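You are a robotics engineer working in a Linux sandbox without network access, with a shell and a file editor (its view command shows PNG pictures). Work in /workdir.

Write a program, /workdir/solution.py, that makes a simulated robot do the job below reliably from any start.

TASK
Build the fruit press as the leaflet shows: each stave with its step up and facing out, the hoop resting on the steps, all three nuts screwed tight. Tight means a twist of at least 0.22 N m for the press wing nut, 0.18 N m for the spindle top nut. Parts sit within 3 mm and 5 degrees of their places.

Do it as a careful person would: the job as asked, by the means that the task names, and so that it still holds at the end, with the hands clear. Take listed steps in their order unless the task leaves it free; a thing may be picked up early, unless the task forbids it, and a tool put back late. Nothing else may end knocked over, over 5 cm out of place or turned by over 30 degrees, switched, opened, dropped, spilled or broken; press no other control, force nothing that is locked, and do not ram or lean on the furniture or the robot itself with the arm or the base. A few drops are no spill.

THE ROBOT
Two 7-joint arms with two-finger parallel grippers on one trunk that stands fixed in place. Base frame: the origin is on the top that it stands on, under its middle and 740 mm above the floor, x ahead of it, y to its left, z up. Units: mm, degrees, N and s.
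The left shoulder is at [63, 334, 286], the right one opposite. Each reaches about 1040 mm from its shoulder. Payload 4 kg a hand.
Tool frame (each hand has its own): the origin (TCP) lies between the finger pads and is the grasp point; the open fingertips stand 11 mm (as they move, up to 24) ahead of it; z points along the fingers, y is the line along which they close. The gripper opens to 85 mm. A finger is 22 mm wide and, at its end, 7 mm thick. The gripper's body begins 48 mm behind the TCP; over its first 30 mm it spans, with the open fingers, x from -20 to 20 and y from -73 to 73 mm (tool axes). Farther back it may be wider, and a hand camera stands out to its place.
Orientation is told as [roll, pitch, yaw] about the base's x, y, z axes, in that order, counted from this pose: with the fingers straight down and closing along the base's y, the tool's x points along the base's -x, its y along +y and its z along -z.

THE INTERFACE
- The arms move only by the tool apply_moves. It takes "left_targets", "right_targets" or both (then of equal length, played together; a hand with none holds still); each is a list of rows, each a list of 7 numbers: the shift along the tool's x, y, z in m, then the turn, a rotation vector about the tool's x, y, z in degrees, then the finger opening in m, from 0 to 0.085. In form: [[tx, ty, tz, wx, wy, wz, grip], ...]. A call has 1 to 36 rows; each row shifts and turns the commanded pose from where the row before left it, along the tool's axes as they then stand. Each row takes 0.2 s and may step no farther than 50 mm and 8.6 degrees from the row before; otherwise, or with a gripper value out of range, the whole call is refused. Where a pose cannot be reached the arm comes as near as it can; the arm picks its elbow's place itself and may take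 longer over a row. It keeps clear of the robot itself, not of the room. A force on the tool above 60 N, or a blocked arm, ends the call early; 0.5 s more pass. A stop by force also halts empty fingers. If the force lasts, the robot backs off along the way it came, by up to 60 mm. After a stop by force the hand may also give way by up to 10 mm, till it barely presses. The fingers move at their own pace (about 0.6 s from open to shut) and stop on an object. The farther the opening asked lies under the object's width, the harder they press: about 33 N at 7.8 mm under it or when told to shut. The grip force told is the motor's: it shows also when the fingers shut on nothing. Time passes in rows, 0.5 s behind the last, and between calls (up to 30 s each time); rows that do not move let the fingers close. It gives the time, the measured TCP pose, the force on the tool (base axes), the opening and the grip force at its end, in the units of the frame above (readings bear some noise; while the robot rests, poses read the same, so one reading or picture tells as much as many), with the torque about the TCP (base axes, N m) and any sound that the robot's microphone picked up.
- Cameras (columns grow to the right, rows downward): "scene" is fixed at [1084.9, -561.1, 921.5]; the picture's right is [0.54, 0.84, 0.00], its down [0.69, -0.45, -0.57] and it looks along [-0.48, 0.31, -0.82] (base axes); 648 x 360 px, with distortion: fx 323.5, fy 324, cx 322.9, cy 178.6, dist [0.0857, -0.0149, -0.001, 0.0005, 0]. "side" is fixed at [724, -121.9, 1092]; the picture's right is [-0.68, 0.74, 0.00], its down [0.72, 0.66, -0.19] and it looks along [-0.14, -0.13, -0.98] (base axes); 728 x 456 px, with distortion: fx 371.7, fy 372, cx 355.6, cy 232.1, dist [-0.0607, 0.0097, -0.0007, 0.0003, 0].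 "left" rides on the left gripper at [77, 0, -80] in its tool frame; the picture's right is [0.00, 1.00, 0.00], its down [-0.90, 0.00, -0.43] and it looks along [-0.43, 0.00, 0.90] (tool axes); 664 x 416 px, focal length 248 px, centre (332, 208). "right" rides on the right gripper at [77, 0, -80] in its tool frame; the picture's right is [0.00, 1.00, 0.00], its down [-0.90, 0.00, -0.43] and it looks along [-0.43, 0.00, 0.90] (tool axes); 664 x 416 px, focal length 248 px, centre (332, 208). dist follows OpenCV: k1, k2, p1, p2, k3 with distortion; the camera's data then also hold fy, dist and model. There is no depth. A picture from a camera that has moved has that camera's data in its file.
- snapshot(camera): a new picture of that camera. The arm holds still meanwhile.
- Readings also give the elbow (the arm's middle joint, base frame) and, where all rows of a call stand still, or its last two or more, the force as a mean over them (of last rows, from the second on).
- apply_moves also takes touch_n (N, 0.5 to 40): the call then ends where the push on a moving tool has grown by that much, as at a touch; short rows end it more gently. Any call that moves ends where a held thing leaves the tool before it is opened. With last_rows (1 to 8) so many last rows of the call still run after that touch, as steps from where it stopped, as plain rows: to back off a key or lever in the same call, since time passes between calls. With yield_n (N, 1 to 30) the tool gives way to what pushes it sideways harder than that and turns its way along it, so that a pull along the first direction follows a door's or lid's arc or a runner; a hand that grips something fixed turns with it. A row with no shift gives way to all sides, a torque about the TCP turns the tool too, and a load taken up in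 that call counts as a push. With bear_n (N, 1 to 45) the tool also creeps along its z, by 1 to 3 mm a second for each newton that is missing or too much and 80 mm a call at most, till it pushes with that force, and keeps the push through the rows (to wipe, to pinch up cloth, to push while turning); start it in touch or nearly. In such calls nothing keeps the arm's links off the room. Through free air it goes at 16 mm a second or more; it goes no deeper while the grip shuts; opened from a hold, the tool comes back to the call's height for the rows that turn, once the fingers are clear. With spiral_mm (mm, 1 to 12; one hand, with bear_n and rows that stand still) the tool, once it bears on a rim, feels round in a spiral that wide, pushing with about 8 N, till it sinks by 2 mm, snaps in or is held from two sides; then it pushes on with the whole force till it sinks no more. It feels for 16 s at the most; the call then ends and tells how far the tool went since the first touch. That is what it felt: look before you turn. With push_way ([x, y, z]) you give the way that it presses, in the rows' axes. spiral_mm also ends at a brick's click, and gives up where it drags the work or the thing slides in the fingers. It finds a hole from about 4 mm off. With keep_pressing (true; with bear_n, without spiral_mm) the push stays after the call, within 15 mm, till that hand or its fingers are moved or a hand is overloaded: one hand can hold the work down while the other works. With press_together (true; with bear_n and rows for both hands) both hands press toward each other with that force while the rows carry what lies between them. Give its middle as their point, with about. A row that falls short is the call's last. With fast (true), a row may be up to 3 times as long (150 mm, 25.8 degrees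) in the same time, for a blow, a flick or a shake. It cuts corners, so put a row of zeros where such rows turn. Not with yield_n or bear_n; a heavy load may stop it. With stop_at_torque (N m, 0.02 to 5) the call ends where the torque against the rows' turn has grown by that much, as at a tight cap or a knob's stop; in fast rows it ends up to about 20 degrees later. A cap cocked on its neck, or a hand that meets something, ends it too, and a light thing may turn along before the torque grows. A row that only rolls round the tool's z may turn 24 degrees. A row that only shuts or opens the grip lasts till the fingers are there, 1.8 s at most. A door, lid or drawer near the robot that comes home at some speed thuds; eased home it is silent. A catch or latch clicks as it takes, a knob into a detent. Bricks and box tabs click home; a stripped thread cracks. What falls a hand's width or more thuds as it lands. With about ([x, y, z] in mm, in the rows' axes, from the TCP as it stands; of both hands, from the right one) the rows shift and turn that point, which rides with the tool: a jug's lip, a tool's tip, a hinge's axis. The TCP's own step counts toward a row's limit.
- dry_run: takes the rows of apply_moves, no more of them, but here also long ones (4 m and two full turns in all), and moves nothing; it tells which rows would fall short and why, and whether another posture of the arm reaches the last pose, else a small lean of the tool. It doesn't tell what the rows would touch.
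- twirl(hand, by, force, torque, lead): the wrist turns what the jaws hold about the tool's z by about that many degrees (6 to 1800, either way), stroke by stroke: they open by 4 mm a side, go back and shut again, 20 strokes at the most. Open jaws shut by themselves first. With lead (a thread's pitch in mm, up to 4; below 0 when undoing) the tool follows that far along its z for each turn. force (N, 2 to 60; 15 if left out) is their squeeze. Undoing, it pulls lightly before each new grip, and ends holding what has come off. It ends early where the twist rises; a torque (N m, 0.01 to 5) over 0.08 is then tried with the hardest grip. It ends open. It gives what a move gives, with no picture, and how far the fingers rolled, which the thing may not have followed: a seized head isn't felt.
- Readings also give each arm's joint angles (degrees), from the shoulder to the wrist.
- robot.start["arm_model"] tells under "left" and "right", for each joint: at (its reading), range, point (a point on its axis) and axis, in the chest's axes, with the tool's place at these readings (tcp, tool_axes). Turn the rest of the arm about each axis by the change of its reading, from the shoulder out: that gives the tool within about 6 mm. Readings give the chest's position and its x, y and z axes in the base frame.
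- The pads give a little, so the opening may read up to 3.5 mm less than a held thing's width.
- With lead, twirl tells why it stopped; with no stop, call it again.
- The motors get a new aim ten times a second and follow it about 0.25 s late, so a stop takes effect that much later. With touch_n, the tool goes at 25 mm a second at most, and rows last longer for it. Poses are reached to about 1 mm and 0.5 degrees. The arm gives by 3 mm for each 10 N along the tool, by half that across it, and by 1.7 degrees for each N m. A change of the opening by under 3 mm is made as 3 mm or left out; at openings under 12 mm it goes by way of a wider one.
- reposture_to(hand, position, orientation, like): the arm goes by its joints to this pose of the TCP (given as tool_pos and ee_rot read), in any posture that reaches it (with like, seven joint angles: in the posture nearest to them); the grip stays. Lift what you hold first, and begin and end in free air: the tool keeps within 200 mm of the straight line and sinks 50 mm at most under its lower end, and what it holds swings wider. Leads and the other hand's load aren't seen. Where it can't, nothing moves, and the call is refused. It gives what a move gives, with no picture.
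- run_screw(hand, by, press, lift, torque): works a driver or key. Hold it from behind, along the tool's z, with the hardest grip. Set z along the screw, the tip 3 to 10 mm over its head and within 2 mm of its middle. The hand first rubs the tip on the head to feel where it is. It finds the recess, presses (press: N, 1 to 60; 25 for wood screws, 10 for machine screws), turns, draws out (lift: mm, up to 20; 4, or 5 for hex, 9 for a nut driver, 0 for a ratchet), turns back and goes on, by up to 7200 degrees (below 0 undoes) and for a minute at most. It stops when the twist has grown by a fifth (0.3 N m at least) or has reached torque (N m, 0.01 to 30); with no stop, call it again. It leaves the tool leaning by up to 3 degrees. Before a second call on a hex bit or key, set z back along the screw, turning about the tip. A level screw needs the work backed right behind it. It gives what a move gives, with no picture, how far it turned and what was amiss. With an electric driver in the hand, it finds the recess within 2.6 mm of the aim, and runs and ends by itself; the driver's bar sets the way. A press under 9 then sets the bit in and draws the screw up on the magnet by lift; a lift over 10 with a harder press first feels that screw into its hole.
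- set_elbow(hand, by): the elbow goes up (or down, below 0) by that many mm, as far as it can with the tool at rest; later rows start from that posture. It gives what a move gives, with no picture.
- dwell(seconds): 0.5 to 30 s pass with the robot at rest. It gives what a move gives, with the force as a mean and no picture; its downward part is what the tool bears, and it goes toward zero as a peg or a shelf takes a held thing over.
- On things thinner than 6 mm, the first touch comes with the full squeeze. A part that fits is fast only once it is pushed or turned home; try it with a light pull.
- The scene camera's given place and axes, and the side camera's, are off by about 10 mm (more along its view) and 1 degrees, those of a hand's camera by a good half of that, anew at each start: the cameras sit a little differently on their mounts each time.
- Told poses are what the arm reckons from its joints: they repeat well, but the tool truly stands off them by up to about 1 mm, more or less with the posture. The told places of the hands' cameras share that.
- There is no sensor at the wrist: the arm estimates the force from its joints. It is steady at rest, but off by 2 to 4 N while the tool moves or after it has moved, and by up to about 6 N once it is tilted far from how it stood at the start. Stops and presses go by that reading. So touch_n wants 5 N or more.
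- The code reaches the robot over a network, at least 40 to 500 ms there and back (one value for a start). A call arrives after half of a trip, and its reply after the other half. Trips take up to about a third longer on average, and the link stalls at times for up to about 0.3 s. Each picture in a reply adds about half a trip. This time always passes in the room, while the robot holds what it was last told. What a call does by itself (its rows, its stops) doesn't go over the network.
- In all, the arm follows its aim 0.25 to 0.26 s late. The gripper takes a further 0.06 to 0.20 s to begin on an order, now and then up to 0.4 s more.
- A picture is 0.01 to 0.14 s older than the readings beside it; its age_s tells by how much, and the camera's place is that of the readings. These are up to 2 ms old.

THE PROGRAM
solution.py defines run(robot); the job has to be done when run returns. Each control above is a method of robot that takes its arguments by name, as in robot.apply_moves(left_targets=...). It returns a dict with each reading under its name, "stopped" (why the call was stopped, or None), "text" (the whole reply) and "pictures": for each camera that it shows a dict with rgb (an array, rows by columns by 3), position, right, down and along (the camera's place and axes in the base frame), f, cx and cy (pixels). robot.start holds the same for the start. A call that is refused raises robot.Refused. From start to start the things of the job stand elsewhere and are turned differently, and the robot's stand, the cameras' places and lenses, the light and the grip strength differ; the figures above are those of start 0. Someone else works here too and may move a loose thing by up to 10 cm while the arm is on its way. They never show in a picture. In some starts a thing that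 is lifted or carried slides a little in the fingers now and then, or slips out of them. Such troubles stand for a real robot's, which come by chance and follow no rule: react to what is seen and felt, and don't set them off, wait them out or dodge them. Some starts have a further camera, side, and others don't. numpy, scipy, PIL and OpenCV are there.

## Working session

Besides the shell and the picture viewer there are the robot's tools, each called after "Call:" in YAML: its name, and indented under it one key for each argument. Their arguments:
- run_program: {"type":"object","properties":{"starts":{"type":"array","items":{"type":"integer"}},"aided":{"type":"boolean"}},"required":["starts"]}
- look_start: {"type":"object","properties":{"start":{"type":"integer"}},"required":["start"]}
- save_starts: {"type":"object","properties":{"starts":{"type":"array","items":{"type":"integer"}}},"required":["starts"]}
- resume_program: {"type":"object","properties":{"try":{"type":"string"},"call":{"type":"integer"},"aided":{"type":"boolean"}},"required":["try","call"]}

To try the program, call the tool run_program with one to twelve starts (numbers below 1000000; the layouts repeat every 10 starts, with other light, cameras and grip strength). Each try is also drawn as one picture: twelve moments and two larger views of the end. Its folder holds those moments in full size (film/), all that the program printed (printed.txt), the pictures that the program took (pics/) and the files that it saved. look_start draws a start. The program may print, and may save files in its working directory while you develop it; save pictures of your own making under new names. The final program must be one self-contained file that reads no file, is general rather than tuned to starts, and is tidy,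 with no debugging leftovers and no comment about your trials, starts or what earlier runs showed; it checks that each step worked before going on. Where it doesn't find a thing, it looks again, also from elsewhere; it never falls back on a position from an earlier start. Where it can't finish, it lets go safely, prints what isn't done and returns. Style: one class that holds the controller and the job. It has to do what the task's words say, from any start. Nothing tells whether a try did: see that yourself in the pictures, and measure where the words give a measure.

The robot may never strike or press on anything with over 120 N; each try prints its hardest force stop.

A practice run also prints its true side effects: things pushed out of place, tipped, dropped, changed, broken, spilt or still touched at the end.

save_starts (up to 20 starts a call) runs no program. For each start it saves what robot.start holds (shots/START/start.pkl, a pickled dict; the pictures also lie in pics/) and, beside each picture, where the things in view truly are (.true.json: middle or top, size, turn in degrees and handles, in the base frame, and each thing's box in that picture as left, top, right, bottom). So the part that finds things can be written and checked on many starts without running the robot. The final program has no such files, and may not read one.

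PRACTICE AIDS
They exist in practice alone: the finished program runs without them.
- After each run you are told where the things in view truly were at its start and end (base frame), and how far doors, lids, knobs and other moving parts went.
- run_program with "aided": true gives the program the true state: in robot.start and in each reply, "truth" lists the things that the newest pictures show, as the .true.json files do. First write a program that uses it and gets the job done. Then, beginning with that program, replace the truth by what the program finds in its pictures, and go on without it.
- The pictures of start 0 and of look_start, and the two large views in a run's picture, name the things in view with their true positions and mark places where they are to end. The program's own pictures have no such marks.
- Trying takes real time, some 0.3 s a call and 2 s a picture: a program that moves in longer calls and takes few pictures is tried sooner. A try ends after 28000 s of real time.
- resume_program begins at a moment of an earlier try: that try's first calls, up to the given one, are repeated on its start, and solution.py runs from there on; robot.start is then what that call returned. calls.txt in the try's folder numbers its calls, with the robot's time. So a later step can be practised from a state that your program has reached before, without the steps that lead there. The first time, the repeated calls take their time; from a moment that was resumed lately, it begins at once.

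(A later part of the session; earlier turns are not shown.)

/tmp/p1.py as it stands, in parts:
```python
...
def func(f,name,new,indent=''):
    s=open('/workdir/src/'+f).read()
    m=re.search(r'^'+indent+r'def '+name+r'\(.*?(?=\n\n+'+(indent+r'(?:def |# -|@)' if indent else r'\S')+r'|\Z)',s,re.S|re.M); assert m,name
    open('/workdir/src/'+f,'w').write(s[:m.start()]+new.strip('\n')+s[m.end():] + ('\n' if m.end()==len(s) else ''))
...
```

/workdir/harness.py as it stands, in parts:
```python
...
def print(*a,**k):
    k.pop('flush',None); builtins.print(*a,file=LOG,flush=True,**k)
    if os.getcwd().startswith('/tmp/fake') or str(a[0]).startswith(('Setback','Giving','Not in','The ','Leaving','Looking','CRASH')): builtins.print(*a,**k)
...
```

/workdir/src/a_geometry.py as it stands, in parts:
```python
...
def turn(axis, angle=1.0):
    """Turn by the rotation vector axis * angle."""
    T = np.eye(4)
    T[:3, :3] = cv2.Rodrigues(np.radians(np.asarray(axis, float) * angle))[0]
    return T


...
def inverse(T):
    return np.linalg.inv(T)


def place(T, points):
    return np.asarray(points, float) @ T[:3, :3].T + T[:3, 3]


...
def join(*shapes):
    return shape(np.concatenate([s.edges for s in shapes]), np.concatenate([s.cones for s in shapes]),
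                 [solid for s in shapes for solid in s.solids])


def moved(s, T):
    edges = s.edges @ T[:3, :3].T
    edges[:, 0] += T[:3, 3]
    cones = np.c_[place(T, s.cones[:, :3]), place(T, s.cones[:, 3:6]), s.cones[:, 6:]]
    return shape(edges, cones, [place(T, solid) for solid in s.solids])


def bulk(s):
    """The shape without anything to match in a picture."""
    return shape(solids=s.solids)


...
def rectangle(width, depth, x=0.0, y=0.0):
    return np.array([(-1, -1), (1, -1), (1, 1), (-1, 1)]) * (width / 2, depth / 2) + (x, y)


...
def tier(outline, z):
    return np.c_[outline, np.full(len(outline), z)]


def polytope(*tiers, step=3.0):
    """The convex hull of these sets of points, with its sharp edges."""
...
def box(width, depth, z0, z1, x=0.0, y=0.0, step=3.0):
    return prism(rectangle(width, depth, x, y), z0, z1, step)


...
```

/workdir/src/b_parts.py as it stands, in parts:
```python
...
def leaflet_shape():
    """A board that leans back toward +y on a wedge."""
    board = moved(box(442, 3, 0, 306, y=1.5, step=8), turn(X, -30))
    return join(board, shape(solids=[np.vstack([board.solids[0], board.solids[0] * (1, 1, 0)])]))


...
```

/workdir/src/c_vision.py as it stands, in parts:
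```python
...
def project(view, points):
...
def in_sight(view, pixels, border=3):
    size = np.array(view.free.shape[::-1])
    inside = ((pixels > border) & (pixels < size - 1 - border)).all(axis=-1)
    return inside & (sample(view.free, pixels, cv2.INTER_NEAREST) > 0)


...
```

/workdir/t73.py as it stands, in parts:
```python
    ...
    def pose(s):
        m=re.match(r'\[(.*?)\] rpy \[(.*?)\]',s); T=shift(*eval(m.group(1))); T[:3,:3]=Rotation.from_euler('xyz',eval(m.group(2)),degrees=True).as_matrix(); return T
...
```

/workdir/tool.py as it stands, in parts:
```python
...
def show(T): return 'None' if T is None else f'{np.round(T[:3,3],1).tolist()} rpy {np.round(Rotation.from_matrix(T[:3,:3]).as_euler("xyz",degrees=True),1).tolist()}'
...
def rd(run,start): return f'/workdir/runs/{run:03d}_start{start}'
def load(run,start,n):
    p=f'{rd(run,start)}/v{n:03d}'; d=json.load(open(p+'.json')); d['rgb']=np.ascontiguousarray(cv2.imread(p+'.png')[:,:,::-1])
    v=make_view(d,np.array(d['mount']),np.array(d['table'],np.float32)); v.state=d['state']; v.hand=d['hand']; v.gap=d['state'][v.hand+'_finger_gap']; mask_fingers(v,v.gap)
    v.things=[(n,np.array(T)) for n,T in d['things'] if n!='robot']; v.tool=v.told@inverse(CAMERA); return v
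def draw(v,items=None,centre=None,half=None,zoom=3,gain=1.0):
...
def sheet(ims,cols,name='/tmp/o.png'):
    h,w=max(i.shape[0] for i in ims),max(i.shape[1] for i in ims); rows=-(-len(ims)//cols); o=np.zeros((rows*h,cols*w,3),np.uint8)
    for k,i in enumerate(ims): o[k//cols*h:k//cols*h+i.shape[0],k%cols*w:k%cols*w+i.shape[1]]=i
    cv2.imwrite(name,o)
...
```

```bash
cd /workdir; sed -n 760,1113p src/e_control.py; cat src/z_run.py; cat tool.py
```

```text
        if not self.refit(part, [view], (3, 3, 0.2, 1, 1, spin), axes=axes):
            part.leads = [] if part.carrier else [part.pose]
            raise RuntimeError("it is not where it was seen")
        part.leads = [part.pose]
        return part.pose @ move.grip.pose

    def push(self, part, move):
        at, way = self.approach(part, move), (move.target - move.source)[:3, 3]
        if self.slide(lifted(at, LIFT), at, touch_n=8):
            self.slide(shift(*way) @ at, touch_n=10)
            part.pose = shift(*(self.aim - at)[:2, 3]) @ part.pose
            part.leads = [part.pose]
            self.slide(shift(*-3 * unit(way)) @ self.aim)
        self.rise(45)

    def fetch(self, part, move):
        """Take the part and lift it."""
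        grip, at = move.grip, self.approach(part, move)
        if not self.grasp(at, grip):
            raise RuntimeError("the fingers did not get hold of it")
        off = inverse(self.tool()) @ at
        part.in_hand = shift(off[0, 3], 0, off[2, 3]) @ turn(Y, rotation_vector(off)[1]) @ inverse(grip.pose)
        self.held, part.carrier, part.grip, part.source = part, None, grip, part.pose
        if not self.slide(lifted(at, LIFT)):
            raise RuntimeError("it did not come up with the hand")
        self.check_hold(self.look())
        part.tries = 0

    def check_hold(self, view):
        """See how the part lies in the fingers. That it slid has to show clearly, that it swung or twisted more so."""
        if not self.holding():
            raise RuntimeError("it slipped out of the fingers")
        part, tool, gap = self.held, self.tool(), float(self.reading("finger_gap"))
        shifted = 0 if self.gripping(part.grip.width) else part.grip.width - gap
        level = np.cross(Z, tool[:3, 1])
        axes, others = frame(tool[:3, 3], np.cross(level, tool[:3, 1]), level), self.others(part)
        tips = shift(*(fingertip(gap) - 5) * tool[:3, 2]) @ axes
        firm, loose, free = (0.6, 0.4, 1, 0.6, 0.15, 0.5), (0.6, 0.4, 2, 0.7, 2.5, 0.7), (2, 0.6, 2, 3, 2, 2)
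        slides, nudges = (np.array([*product(xs, both_ways(shifted / 2), zs)]) @ axes[:3, :3].T for xs, zs in (
            (both_ways(0, 1), np.arange(-4.5, 30 if shifted else 21, 1.5)), (both_ways(0, 2, 4, 6), (-2, 0, 2, 4))))
        swings = [about(tool[:3, 3], turn(tool[:3, 1], angle)) @ part.pose for angle in range(-24, 25, 3)]
        twists = [tips @ turn(angles) @ inverse(tips) @ part.pose
                  for angles in product(both_ways(0, 3, 7, 12, 18), both_ways(0, 4), both_ways(0, 3, 6))]
        kept = fit(part.shape, part.pose, [view], firm, (5, 3, 2, 1.5), others, axes)
        slid = search(part.shape, [part.pose], slides, [view], 2, firm, others, 1, axes)
        swung = search(part.shape, swings, slides, [view], 2, loose, others, 4, axes)
        twisted = search(part.shape, twists, nudges, [view], 2, free, others, 4, tips)
        merits = [kept.share, slid.share - 0.05, swung.share - 0.15, (twisted.share - 0.17) * (twisted.share > 0.4)]
        best = (kept, slid, swung, twisted)[np.argmax(merits)]
        if best.share > SEEN:
            part.pose, part.in_hand = best.pose, inverse(tool) @ best.pose
        if shifted:
            part.grip = altered(part.grip, width=gap)
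            if best.share < CLEAR or part.torque:
                raise RuntimeError("it has shifted in the fingers")

    def carry_to(self, pose):
        """The tool pose that brings the held part to this pose."""
        return pose @ inverse(self.held.in_hand)

    def let_go(self, pose, height):
        """Open the fingers and rise, leaving the part at about this pose."""
        part, self.held = self.held, None
        part.pose, part.leads = pose, [pose]
        self.set_fingers(part.grip.opening)
        self.rise(height)

    def set_down(self, target):
        berth = inverse(self.rack.pose) @ target
        self.travel(self.carry_to(lifted(target, LIFT)), then=[self.carry_to(target)])
        view = self.look()
        self.check_hold(view)
        self.refit(self.rack, [view], (1, 1, 0, 0, 0, 0.3))
        target = self.rack.pose @ berth
        self.slide(self.carry_to(lifted(target, 15)), self.carry_to(lifted(target, -3)), touch_n=6)
        self.let_go(target, 40)

    def recover(self, part):
        """After a setback: put back what the fingers still hold or note where it fell, and see what they met."""
        if self.held and self.holding():
            self.rise(LIFT)
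            self.set_down(part.source)
        elif self.held:
            leads = [grounded(part.shape, part.pose, MAT_TOP)]
            if self.misplaced(part)[0] < 20:
                leads = [part.pose, self.base.pose @ part.seat, *leads]
            self.let_go(leads[0], LIFT)
            part.leads = leads
        if self.bumps > self.heeded:
            self.heeded = self.bumps
            self.find_fixtures(self.overview(self.hand) or [self.look()])
            if part.sure and not part.carrier:
                part.sure, part.leads = False, [part.pose]

    # ------------------------------------------------------------ fitting the parts

    def align(self, part):
        """In one picture, see the held part and the press round its seat. Tells whether the press is there."""
        self.take_bearings()
        view = self.look()
        self.check_hold(view)
        if apart(part.in_hand, inverse(part.grip.pose))[1] > 25:
            raise RuntimeError("it has swung too far in the fingers")
        if not self.refit(self.base, [view], (3, 3, 0, 0, 0, 1), (8, 5, 3, 2, 1.5)):
            return False
        spot = lifted(part.seat, part.first_touch)
        near = cropped(self.loaded(self.base), spot[:3, 3], part.radius + 45)
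        result = fit(near, self.base.pose, [view], (1, 1, 0, 0, 0, 0.3), (3, 2, 1.5), self.others(self.base),
                     self.base.pose @ spot)
        if result.share > SEEN:
            self.set_pose(self.base, result.pose)
        return True

    def press(self, goal, height):
        """Lower the held part toward the goal, slowly at this height. Returns how far above the goal it stops."""
        def left():
            return self.held.pose[2, 3] - goal[2, 3]

        above, below, home = (self.carry_to(lifted(goal, z)) for z in (height + 6, height - 5, -2))
        if not self.play([*blend(self.aim, above, 5), *blend(above, below, 2), *blend(below, home, 5)], touch_n=7):
            stop = left()
            nudged = min(stop - 7, height)
            ran = self.slide(self.carry_to(lifted(goal, max(nudged, -2))), speed=10, touch_n=11)
            if ran and nudged > -2 and left() < stop - 2.5:
                self.slide(home, touch_n=11)
        return left()

    def lower(self, berth, height=None):
        """Lower the held part into its seat. Where it lands too high, lift it, look again and aim a little aside."""
        part = self.held
        asides = [0 * X, 0 * X] + [1.2 * r * heading(a + 45 * (r - 1)) for r in (1, 2) for a in range(0, 360, 90 // r)]
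        centre, height, tried = np.zeros(3), height or part.first_touch, 0
        while tried < len(asides):
            swivel = turn(Z, (0, 1, -1)[tried % 3] * (2.5 if part.name == "bar" else 0))
            goal = self.base.pose @ berth @ shift(*centre + asides[tried]) @ swivel
            if self.gaps(place_balls(self.carry_to(goal)[None], hand_balls(part.grip.width)))[0] < -1.5:
                break
            reached = self.press(goal, height)
            if reached < min(4, part.first_touch / 3):
                return True
            if reached > part.first_touch + 1:
                part.in_hand = inverse(self.tool()) @ lifted(part.pose, part.first_touch - reached)
            if reached < height - 4:
                centre, height, tried = centre + asides[tried], reached, 0
            tried += 1
            self.slide(lifted(self.aim, 7), speed=40)
            if not self.align(part):
                break
        return False

    def thread(self, berth):
        """Lower the held ring over the posts. An ear caught on a post's shoulder just tips it, so look for that."""
        def at(height, aside=0 * X):
            return self.carry_to(lifted(self.base.pose @ berth @ shift(*aside), shoulder + height))

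        ring, shoulder = self.held, POST_SHOULDER - PAN_FLOOR
        for aside in (0 * X, 0 * X, 1.2 * Y, -1.2 * Y, 1.2 * X, -1.2 * X):
            self.slide(at(6), touch_n=11)
            if not self.align(ring):
                break
            passed = self.slide(at(3, aside), at(-9, aside), speed=10, touch_n=11)
            self.check_hold(self.look())
            if passed and angle_between(ring.pose[:3, 2], Z) < 2.2:
                return self.lower(berth @ shift(*aside), shoulder - 15)
            self.slide(lifted(self.aim, 24), speed=40)
            self.check_hold(self.look())
        return False

    def land(self, berth):
        """Set the held nut on its stud, rubbing it round on the tip till it drops on."""
        nut, goal, gap = self.held, self.base.pose @ berth, self.reading("finger_gap")
        self.slide(self.carry_to(lifted(goal, nut.first_touch + 4)), speed=60)
        for radius in (1.2, 2.0, 2.8, None):
            self.slide(self.carry_to(goal), touch_n=6, speed=12)
            height = nut.pose[2, 3] - goal[2, 3]
            if abs(self.reading("finger_gap") - gap) > 1.2:
                return False
            if height < nut.first_touch - 5 or not radius:
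                return 2.5 < height < nut.first_touch - 5
            pressed = lifted(self.aim, -1.5)
            rubs = [shift(*radius * min(1, 0.4 + a / 600) * heading(a)) @ pressed for a in range(0, 720, 40)]
            self.play([pressed, *rubs, pressed])

    def first_of_stroke(self, tools):
        """Which of these tool poses leaves the wrist the most room for half a turn."""
        return np.abs(elbow_up(self.arm, np.array(tools) @ turn(Z, 90))[:, 6]).argmin()

    def fit_in(self, part, target):
        """Carry the held part over the press and lower it into its seat, or a nut onto its stud."""
        if part.torque:
            targets = target @ spun(10)
            target = targets[self.first_of_stroke(self.carry_to(targets))]
        berth = inverse(self.base.pose) @ target
        bring_home = self.land if part.torque else self.thread if part is self.ring else self.lower
        for _ in range(3):
            at = self.carry_to(self.base.pose @ berth)
            then, swivel = ([at, *stroke(at)], 35) if part.torque else ([at], 60)
            self.travel(lifted(at, part.lift), None, then, swivel)
            if not self.align(part):
                self.survey()
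                continue
            self.slide(self.carry_to(lifted(self.base.pose @ berth, part.first_touch + 18)),
                       self.carry_to(lifted(self.base.pose @ berth, part.first_touch + 8)), speed=80)
            self.align(part)
            if bring_home(berth):
                return self.base.pose @ berth
            if not self.slide(lifted(self.aim, berth[2, 3] + part.lift - part.pose[2, 3]), speed=60):
                break
        raise RuntimeError("it does not go into its place")

    def run_down(self, nut):
        """Turn the nut that the fingers hold by half turns, till it resists. Returns how high it then stands."""
        grip, seat = turning_grip(nut), (self.base.pose @ nut.seat)[:3, 3]
        height = nut.pose[2, 3] - seat[2]
        start = frame(seat + grip.pose[:3, 3], -Z, self.aim[:3, 0])
        for _ in range(int(2 * height / THREAD_PITCH) + 6):
            way = [about(seat, turn(Z, -a)) @ self.aim for a in np.linspace(0, 180, 23)[1:]]
            if not self.play(way, stop_at_torque=0.3) or not self.gripping(grip.width):
                break
            height = max(height - THREAD_PITCH / 2, 0)
            back = [lifted(start, height) @ turn(Z, a) for a in np.linspace(180, 0, 16)]
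            way = [self.aim, *blend(self.aim, back[0]), *back[1:], back[-1]]
            if not self.play(way, [grip.opening] * (len(way) - 1) + [grip.width - 11]) or not self.gripping(grip.width):
                break
        self.set_fingers(grip.opening)
        self.slide(frame(seat + grip.pose[:3, 3] + height * Z, -Z, self.aim[:3, 0]))
        nut.pose = frame(seat + height * Z, Z, self.aim[:3, 1])

    def wedge_tight(self, nut):
        """Shut the fingers aslant on the wings, which turns the nut on, till the arm feels twist enough.

        On a loose nut the fingers push the wings aside and come to rest on the hub; set too steeply, they just grip.
        """
        def gap_and_twist(opening):
            self.set_fingers(opening)
            return self.reading("finger_gap"), self.reading("ft_torque")[2]

        tool = self.aim @ turn(Z, -55)
        for _ in range(7):
            self.take_bearings()
            if not self.slide(tool):
                break
            before = self.reading("ft_torque")[2]
            (gap, twist), (_, after) = gap_and_twist(6), gap_and_twist(turning_grip(nut).opening)
            slant = np.degrees(np.arctan2(gap / 2 - 2.4, 11))
            nut.pose = frame(nut.pose[:3, 3], Z, (tool @ turn(Z, -slant))[:3, 0])
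            if twist - (before + after) / 2 > nut.torque:
                return True
            tool = tool @ turn(Z, np.interp(gap, (17, 20, 25, 38), (20, 8, -9, -18)))
        return False

    def twirl_tight(self, nut):
        for by in (90, 360, 720):
            reply = self.call("twirl", hand=self.hand, by=by, force=30, lead=THREAD_PITCH, torque=nut.torque)
            self.aims[self.hand], self.openings[self.hand] = self.tool(), float(self.reading("finger_gap"))
            if "rose to the torque asked for" in reply["text"] or reply["stopped"]:
                break
        self.set_fingers(turning_grip(nut).opening)
        return "rose to the torque asked for" in reply["text"]

    def screw(self, nut):
        """Run the nut that the fingers hold down its stud, and tighten it."""
        self.held = None
        self.run_down(nut)
        nut.tight = self.twirl_tight(nut) if is_round(nut) else self.wedge_tight(nut)
        nut.sure, nut.leads = nut.tight and not is_round(nut), [nut.pose]
        self.rise(45)

    def take_up_turning(self, nut):
        """Grip a nut that sits on its stud."""
        grip, nut.sure, nut.leads = turning_grip(nut), False, [nut.pose]
        upright = frame((*(self.base.pose @ nut.seat)[:2, 3], nut.pose[2, 3]), Z, nut.pose[:3, 0])
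        tools = upright @ nut.twins @ grip.pose
        at = tools[self.first_of_stroke(tools)]
        self.travel(lifted(at, LIFT), grip.opening, [at, *stroke(at)], 35)
        if not self.grasp(at, grip):
            raise RuntimeError("the fingers did not get hold of it")

    def misplaced(self, part):
        """How far the part is from its seat: sideways, upward, and in degrees of tilt."""
        seat = self.base.pose @ part.seat
        off = middle_of(part) - middle_of(part, seat)
        return np.hypot(*off[:2]), off[2], min(angle_between(T[:3, 2], Z) for T in part.pose @ part.twins)

    def advance(self, part):
        """Take the part one move nearer to being in its place."""
        if part.tries % 5 == 4 and part.pose is not None and not part.carrier:
            self.doubt(part)
        if not part.sure:
            self.locate(part)
        aside, above, tilt = self.misplaced(part)
        if max(aside, abs(above)) < 3 and tilt < 5 and part.tight:
            part.carrier = self.base
            self.set_pose(part, min(self.base.pose @ part.seat @ part.twins, key=lambda T: sum(apart(T, part.pose)))
                          if not part.torque else frame((self.base.pose @ part.seat)[:3, 3], Z, part.pose[:3, 0]))
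        elif part.torque and aside < 5 and abs(above) < part.first_touch:
            self.take_up_turning(part)
            self.screw(part)
        else:
            part.tight = not part.torque
            move = self.plan(part)
            dead_ends = self.dead_ends[move.hand]
            dead_ends.append(move.source @ move.grip.pose)
            if not move.grip.width:
                return self.push(part, move)
            self.fetch(part, move)
            dead_ends[-1] = move.target @ move.grip.pose
            if not move.final:
                self.set_down(move.target)
            elif part.torque:
                self.fit_in(part, move.target)
                self.screw(part)
            else:
                self.let_go(lifted(self.fit_in(part, move.target), -part.release), 55)
                part.sure = self.refit(part, [self.look()], (1, 1, 1, 1, 1, 0), least=FOUND)
                part.sure = part.sure and max(np.abs(self.misplaced(part))) < 3
            dead_ends.pop()

    def install(self, part):
        """Work on the part till it is in its place, or there is no hope of that. Tells which."""
        self.dead_ends = {hand: [] for hand in HANDS}
        self.bumps = self.heeded = self.searches = 0
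        for _ in range(30):
            try:
                self.recover(part)
                self.advance(part)
            except SETBACKS as setback:
                print(f"Setback with the {part.name}: {setback}.")
            if part.carrier is self.base or max(self.bumps, self.searches) > 2:
                break
        return part.carrier is self.base

    # ------------------------------------------------------------ the job

    def clear_away(self):
        """Set down whatever is still held, and take the hand out of the way."""
        if self.held:
            self.slide(grounded(self.held.shape, self.held.pose) @ inverse(self.held.in_hand), touch_n=6)
            self.let_go(self.held.pose, 55)
        self.travel(rest_pose(self.arm))

    def build(self):
        try:
            self.first_survey()
            if not (self.install(self.ring) and all(map(self.install, [*self.deal_staves(), *self.upper_parts]))):
                print("Giving up.")
        except SETBACKS as trouble:
            print(f"Giving up: {trouble}.")
        try:
            self.clear_away()
        except SETBACKS as trouble:
            print(f"The hand is not back at rest: {trouble}.")
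        left = [part.name for part in self.parts if part.carrier is not self.base]
        print(f"Not in place: {', '.join(left)}." if left else "The press is built and its three nuts are tight.")


def run(robot):
    FruitPress(robot).build()
"""offline helpers for the logged pictures"""
import sys, json, os, types, numpy as np, cv2, glob
S=types.ModuleType('S'); exec(compile(''.join(open(f).read() for f in sorted(glob.glob('/workdir/src/[a-y]_*.py'))),'src','exec'),S.__dict__)
globals().update({k:v for k,v in vars(S).items() if not k.startswith('__')})
np.set_printoptions(precision=1,suppress=True,linewidth=200)
def show(T): return 'None' if T is None else f'{np.round(T[:3,3],1).tolist()} rpy {np.round(Rotation.from_matrix(T[:3,:3]).as_euler("xyz",degrees=True),1).tolist()}'
def delta(A,B): return f'{np.round((B-A)[:3,3],1).tolist()} {np.round(rotation_vector(B@inverse(A)),1).tolist()}'
_f=make_fixtures(); TH={t.name:t for t in [*_f,make_ring(),make_stave(_f[1],RACK_SLOTS[0]),make_hoop(),make_plunger(),make_beam(_f[1]),make_wing_nut(82),make_bar(),make_top_nut()]}
def rd(run,start): return f'/workdir/runs/{run:03d}_start{start}'
def load(run,start,n):
    p=f'{rd(run,start)}/v{n:03d}'; d=json.load(open(p+'.json')); d['rgb']=np.ascontiguousarray(cv2.imread(p+'.png')[:,:,::-1])
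    v=make_view(d,np.array(d['mount']),np.array(d['table'],np.float32)); v.state=d['state']; v.hand=d['hand']; v.gap=d['state'][v.hand+'_finger_gap']; mask_fingers(v,v.gap)
    v.things=[(n,np.array(T)) for n,T in d['things'] if n!='robot']; v.tool=v.told@inverse(CAMERA); return v
def draw(v,items=None,centre=None,half=None,zoom=3,gain=1.0):
    items=[(TH[n].shape,T) for n,T in v.things] if items is None else items
    H,W=v.rgb.shape[:2]; x0,y0,x1,y1=0,0,W,H
    if centre is not None:
        c=project(v,np.array(centre,float)) if len(centre)==3 else np.array(centre); hx,hy=(half,half) if np.isscalar(half) else half
        x0,y0=int(np.clip(c[0]-hx,0,W-2*hx)),int(np.clip(c[1]-hy,0,H-2*hy)); x1,y1=x0+2*hx,y0+2*hy
    im=cv2.resize(np.clip(v.rgb[y0:y1,x0:x1,::-1]*gain,0,255).astype(np.uint8),None,fx=zoom,fy=zoom,interpolation=cv2.INTER_CUBIC)
    for i,(s,T) in enumerate(items):
        P,_=visible_edges(s,T,v.pose[:3,3],[o for j,o in enumerate(items) if j!=i] if len(items)>3 else ()); px=project(v,place(T,P))
        for p in px[in_sight(v,px)] if len(px) else (): cv2.circle(im,tuple(np.int32((p+.5-(x0,y0))*zoom)),1 if zoom>1.5 else 0,[(0,255,0),(255,0,255),(255,255,0)][i%3 if len(items)<4 else 0],-1)
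    return im
def sheet(ims,cols,name='/tmp/o.png'):
    h,w=max(i.shape[0] for i in ims),max(i.shape[1] for i in ims); rows=-(-len(ims)//cols); o=np.zeros((rows*h,cols*w,3),np.uint8)
    for k,i in enumerate(ims): o[k//cols*h:k//cols*h+i.shape[0],k%cols*w:k%cols*w+i.shape[1]]=i
    cv2.imwrite(name,o)
def held(v,name): return min((T for n,T in v.things if n==name),key=lambda T:distance(middle_of(TH[name],T),v.tool[:3,3]))
import re
def episodes(run,start,name):
    """per hold: picture numbers of the check_holds, and the log lines"""
    out=[]; cur=None; last=None
    for l in open(rd(run,start)+'/log.txt'):
        if l.startswith('PLAN'):
            cur=Record(name=' '.join(l.split()[1:3]).replace(' right','').replace(' left',''),plan=l,views=[],lines=[]); out.append(cur)
        m=re.search(r'snap v(\d+)',l)
        if m: last=int(m.group(1))
        if cur:
            cur.lines.append(l)
            if 'check_hold' in l and l.startswith('      '): cur.views.append(last)
    return [e for e in out if e.name==name and e.views]
def tool_of(line):
    a=[np.array(x.split(),float) for x in re.findall(r'\[([-\d. ]+)\]',line.split(' at ')[1])[:2]]
    return shift(*a[0])@turn(Z,a[1][2])@turn(Y,a[1][1])@turn(X,a[1][0])@DOWN
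```

```bash
cd /workdir; export OMP_NUM_THREADS=1; cat t66.py | head -60; cat > t74.py <<'E'
from tool import *
vs=[load(25,82,n) for n in (158,159)]
for v in vs: print([(n,show(T)) for n,T in v.things if n in('leaflet','wing nut')])
sheet([draw(v,[(TH['leaflet'].shape,T) for n,T in v.things if n=='leaflet'],zoom=1.5) for v in vs],2)
E
python t74.py
```

```text
import sys; sys.path.insert(0,'/workdir')
from fake import *
import fake, builtins, collections
def world(run,start,n,q):
    R=Fake(start%10); d=Seer(R); d.surveyed=True; part=d.restore(f'{run:03d}_start{start}',n)
    for h in HANDS:
        R.q[h]=np.array(q[h],float) if h in q else rest_posture(R.arm[h])[0]; R.T[h]=arm_chain(R.arm[h],R.q[h][None])[0][0]
        R.r[h+'_finger_gap']=d.openings[h]
    d.readings=R.reply(); d.aims={h:d.tool(h) for h in HANDS}
    return R,d,part
def why(d,goal,then):
    arm,start,balls,posture=d.arm,d.aim,d.load_balls(),d.reading("joint angles")
    way=through(start,[goal],stride=14,angle=4); P=track(arm,posture,[*way,*through(goal,[goal,*then])])
    print(' leeway',leeway(arm,P).round().astype(int)); print(' armgap',d.arm_gaps(d.hand,P).round().astype(int)); print(' gaps',d.gaps(place_balls(way,balls)).round().astype(int)); print(' last',P[-1].round())
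if __name__=='__main__':
  for run,start,n in ((24,72,323),(24,75,304)):
    R,d,part=world(run,start,n,{}); d.hand='left'
    m=d.plan(part); at=m.source@m.grip.pose; goal=within_reach(d.arm,lifted(at,55)[None],NEAREST,FARTHEST)[0]
    R.r['left_finger_gap']=m.grip.opening
    print(show(at),show(goal),np.linalg.norm(stretch(d.arm,np.array([at,goal,lifted(at,55)])),axis=1))
    q=elbow_up(d.arm,at[None])[0]; print('posture',q.round(),d.arm_gaps('left',q[None]))
    for h in (180,260,340,420):
        last,*back=[at,goal,d.raised(goal,h)]; P=track(d.arm,q,through(last,back)); print(h,show(back[-1]),P[-1].round(),'gaps',d.arm_gaps('left',P).round(),'leeway',leeway(d.arm,P).round())
        R.q['left']=P[-1]; R.T['left']=back[-1]; d.readings=R.reply(); d.take_bearings(); why(d,goal,[at])
[('leaflet', '[827.1, -49.9, 0.0] rpy [0.0, 0.0, -0.1]'), ('wing nut', '[482.2, -181.3, 186.0] rpy [0.0, 0.0, 169.1]'), ('wing nut', '[610.2, 30.0, 9.5] rpy [86.8, -5.1, 133.0]')]
[('leaflet', '[827.1, -49.9, 0.0] rpy [0.0, 0.0, -0.1]'), ('wing nut', '[482.2, -181.3, 186.0] rpy [0.0, 0.0, 169.1]'), ('wing nut', '[610.2, 30.0, 9.5] rpy [86.8, -5.1, 133.0]')]
```

View /tmp/o.png

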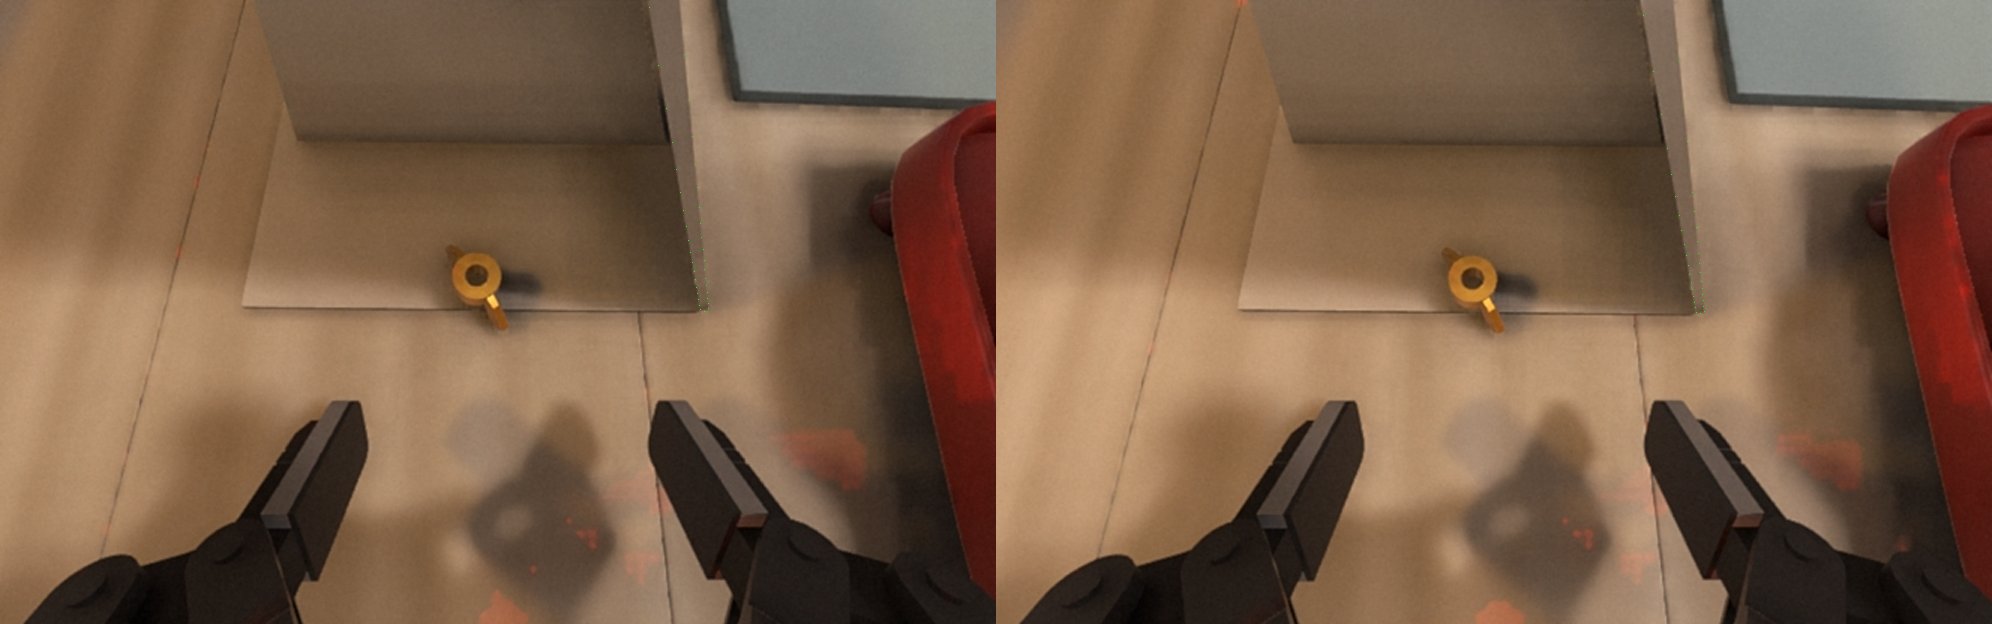

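```bash
cd /workdir; export OMP_NUM_THREADS=1; python - <<'E'
exec(open('/tmp/p1.py').read())
func('b_parts.py','leaflet_shape','''def leaflet_shape():
    """A board that leans back toward +y on a wedge, which stands amid a thin foot plate."""
    board = moved(box(442, 3, 0, 306, y=1.5, step=8), turn(X, -30))
    wedge = polytope(tier(rectangle(280, 192, y=96), 0), board.solids[0] * (280 / 442, 1, 1))
    return join(board, bulk(wedge), bulk(box(442, 196, 0, 1.5, y=98)))
''')
E
cat /tmp/p1.py; tail -20 src/b_parts.py
cat > t74.py <<'E'
from tool import *
import glob
out=[]
for st in (82,86,89,81):
  for f in sorted(glob.glob(rd(25,st)+'/v*.json')):
    n=int(f[-8:-5])
    if n>400: break
    v=load(25,st,n); T=[T for k,T in v.things if k=='leaflet']
    if not T: continue
    T=T[0]; eye=place(inverse(T),v.pose[:3,3]); p=project(v,place(T,np.array([(-140,100,50),(-140,190,0),(-140,150,250),(140,100,50)],float)))
    if in_sight(v,p[:2]).all() and eye[1]>60 and eye[0]<-200: out.append((st,n,eye.round(),in_sight(v,p).sum()))
for o in out: print(o)
E
python t74.py | head -60
```

```text
import re
def sub(f,a,b):
    s=open('/workdir/src/'+f).read(); assert s.count(a)==1,(f,a,s.count(a)); open('/workdir/src/'+f,'w').write(s.replace(a,b))
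def func(f,name,new,indent=''):
    s=open('/workdir/src/'+f).read()
    m=re.search(r'^'+indent+r'def '+name+r'\(.*?(?=\n\n+'+(indent+r'(?:def |# -|@)' if indent else r'\S')+r'|\Z)',s,re.S|re.M); assert m,name
    open('/workdir/src/'+f,'w').write(s[:m.start()]+new.strip('\n')+s[m.end():] + ('\n' if m.end()==len(s) else ''))
def meth(name,new): func('e_control.py',name,new,'    ')

def rack_shape():
    """The rack's frame lies on the table amid its ten slots."""
    rails = [box(248, 22, MAT_TOP, RAIL_TOP, y=y, step=6) for y in (35, -35)]
    pegs = [moved(rod(3.2, 3.2, MAT_TOP, 17, ends=(1,)), shift(x, -110)) for x in (110, -110)]
    rests = [box(12, 41, MAT_TOP, 58, x=x, y=107, step=6) for x in (58, -58)]
    return join(box(270, 280, 0, MAT_TOP, y=-5, step=6), *rails, *pegs, *rests, box(24, 24, MAT_TOP, BLOCK_TOP, y=-110))


def leaflet_shape():
    """A board that leans back toward +y on a wedge, which stands amid a thin foot plate."""
    board = moved(box(442, 3, 0, 306, y=1.5, step=8), turn(X, -30))
    wedge = polytope(tier(rectangle(280, 192, y=96), 0), board.solids[0] * (280 / 442, 1, 1))
    return join(board, bulk(wedge), bulk(box(442, 196, 0, 1.5, y=98)))


def stand_shape(arms):
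    """The robot's camera mast and the pedestals of its arms."""
    pedestals = [moved(rod(58, 74, 0, arm.points[1, 2] + 50), shift(*arm.points[0, :2])) for arm in arms]
    return bulk(join(rod(46, 46, 0, 52), rod(32, 32, 52, 210), rod(22, 22, 210, 1100), *pedestals))
(82, 81, array([-353.,  123.,  223.]), np.int64(2))
(82, 106, array([-445.,  149.,  131.]), np.int64(3))
(82, 107, array([-399.,  164.,  158.]), np.int64(2))
(82, 129, array([-468.,  143.,  134.]), np.int64(2))
(82, 134, array([-487.,  110.,  486.]), np.int64(2))
(82, 142, array([-336.,   79.,  486.]), np.int64(4))
(82, 148, array([-258.,  143.,  470.]), np.int64(4))
(82, 158, array([-265.,   90.,  151.]), np.int64(2))
(82, 159, array([-264.,   90.,  151.]), np.int64(2))
(82, 162, array([-487.,  111.,  484.]), np.int64(2))
(82, 170, array([-336.,   81.,  486.]), np.int64(4))
(82, 176, array([-257.,  143.,  470.]), np.int64(4))
(82, 186, array([-267.,   90.,  153.]), np.int64(2))
(82, 192, array([-258.,  143.,  470.]), np.int64(4))
(82, 201, array([-349.,  313.,  468.]), np.int64(4))
(82, 203, array([-321.,  303.,  467.]), np.int64(4))
(82, 204, array([-489.,  109.,  486.]), np.int64(2))
(81, 100, array([-360.,   93.,  235.]), np.int64(2))
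(81, 150, array([-440.,   74.,  164.]), np.int64(2))
(81, 175, array([-399.,   95.,  160.]), np.int64(2))
```

```bash
cd /workdir; export OMP_NUM_THREADS=1; cat > t75.py <<'E'
from tool import *
ims=[]
for n in (142,201,106,158):
    v=load(25,82,n); T=[T for k,T in v.things if k=='leaflet'][0]
    s=TH['leaflet'].shape
    full=join(*[polytope(x,step=4) for x in s.solids])
    ims.append(draw(v,[(full,T)],zoom=1.5))
sheet(ims,2)
E
python t75.py
```

```text
(no output)
```

View /tmp/o.png

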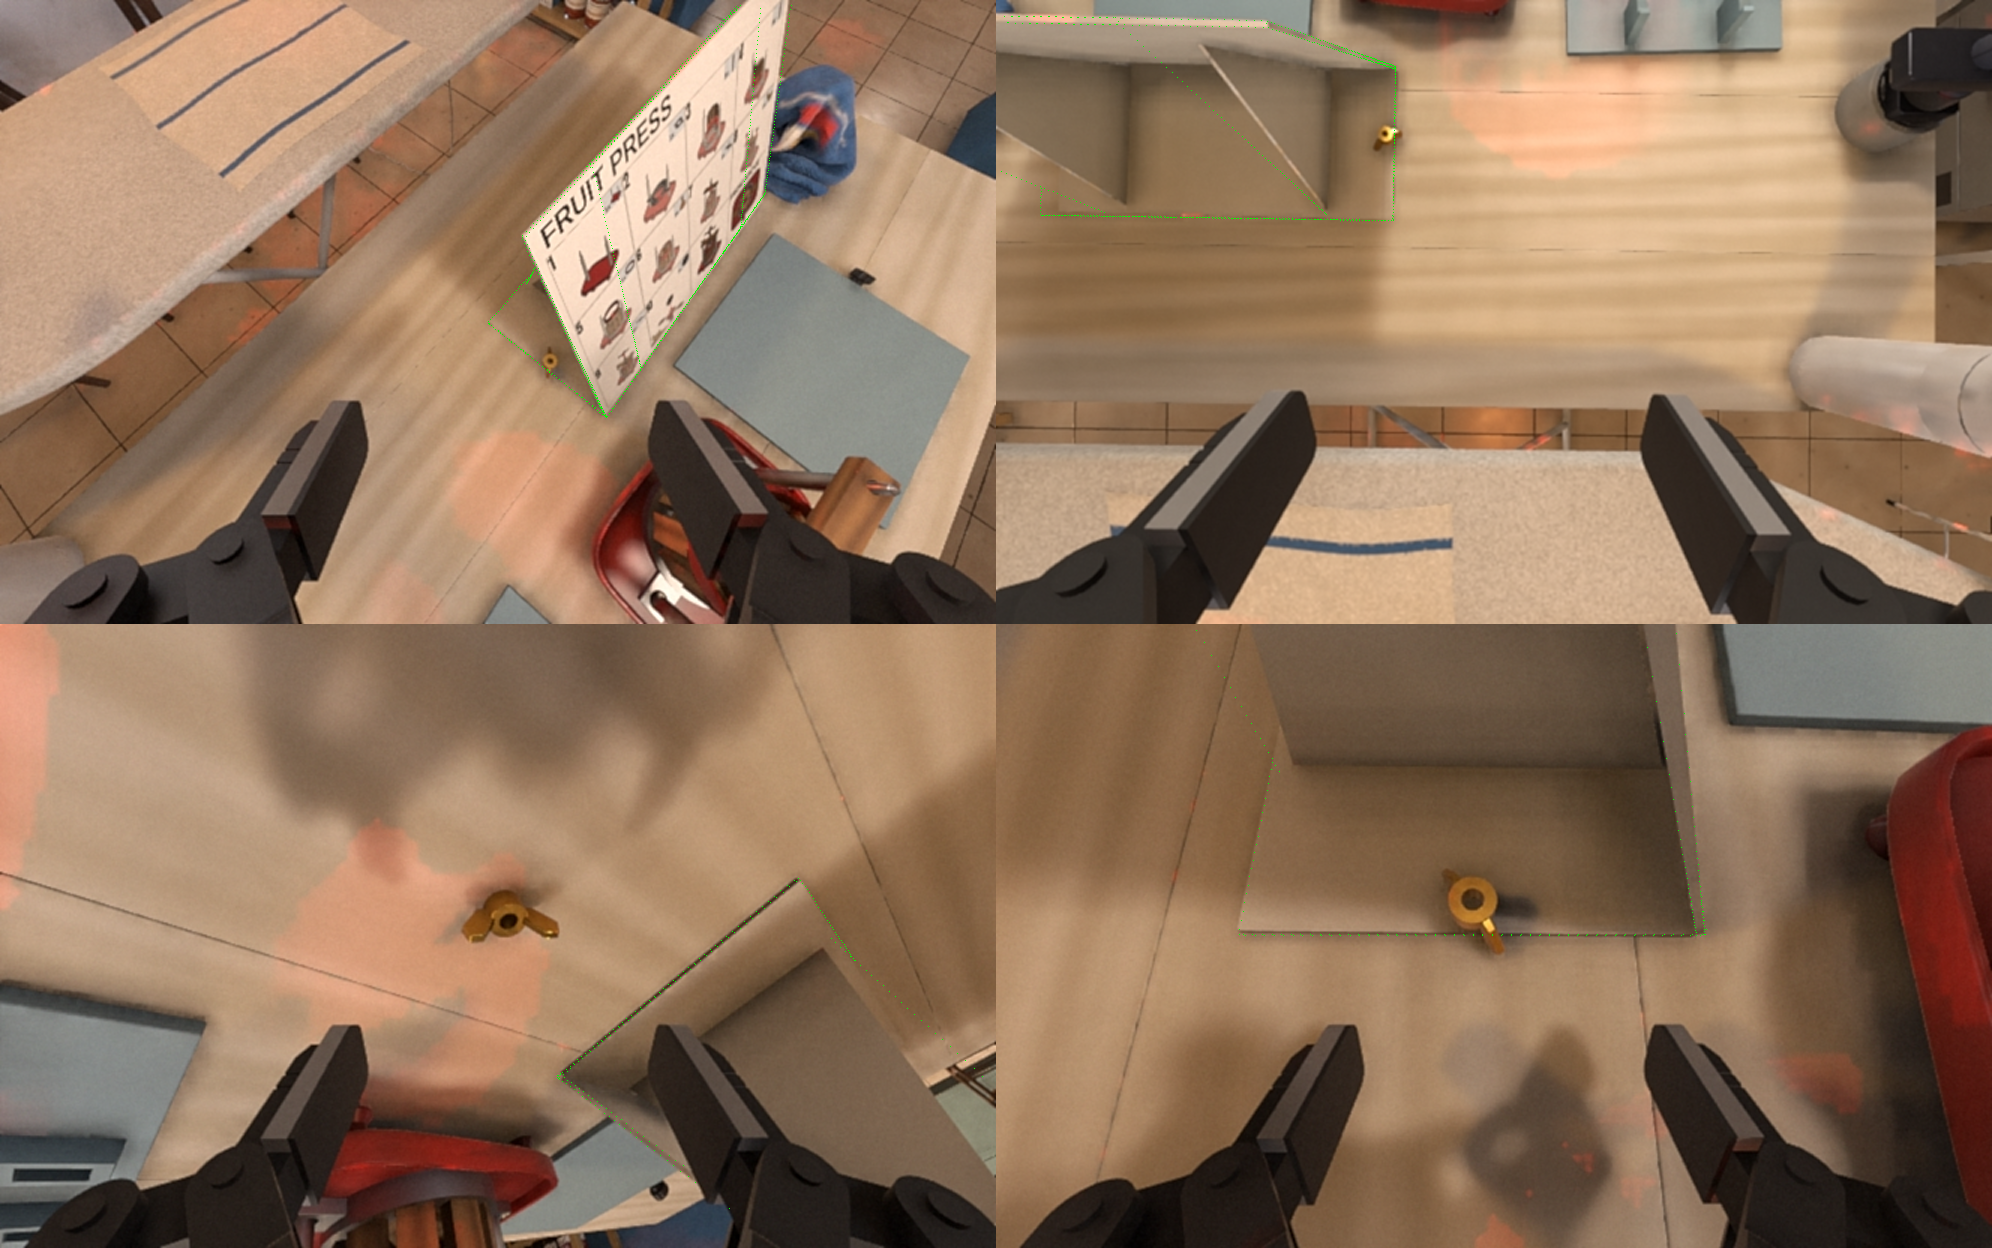

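```bash
cd /workdir; export OMP_NUM_THREADS=1; cat > t76.py <<'E'
from tool import *
v=load(25,82,201); T=[T for k,T in v.things if k=='leaflet'][0]
def ray(v,px):
    d=v.pose[:3,:3]@np.r_[(np.array(px)-0.5-v.centre)/v.focal,1]; B=inverse(T); return place(B,v.pose[:3,3]),B[:3,:3]@d
def on(v,px,n,c):
    e,d=ray(v,px); return e+d*(c-e@n)/(d@n)
print(on(v,((1327-996)/1.5,212/1.5),Z,1.5), on(v,((1126-996)/1.5,204/1.5),Z,1.5))
n=turn(X,-30)[:3,:3]@Y
print(on(v,((1200-996)/1.5,44/1.5),n,3))
v=load(25,82,158)
print(on(v,((1294-996)/1.5,(765-624)/1.5),Z,1.5),on(v,((1660-996)/1.5,(767-624)/1.5),Z,1.5))
v=load(25,82,106)
print(on(v,(822/1.5,(948-624)/1.5),Z,1.5))
E
python t76.py
```

```text
[-138.   186.5    1.5] [114.4 180.4   1.5]
[-128.8  115.7  194.3]
[-136.1  185.5    1.5] [-136.8    9.1    1.5]
[-135.3  184.4    1.5]
```

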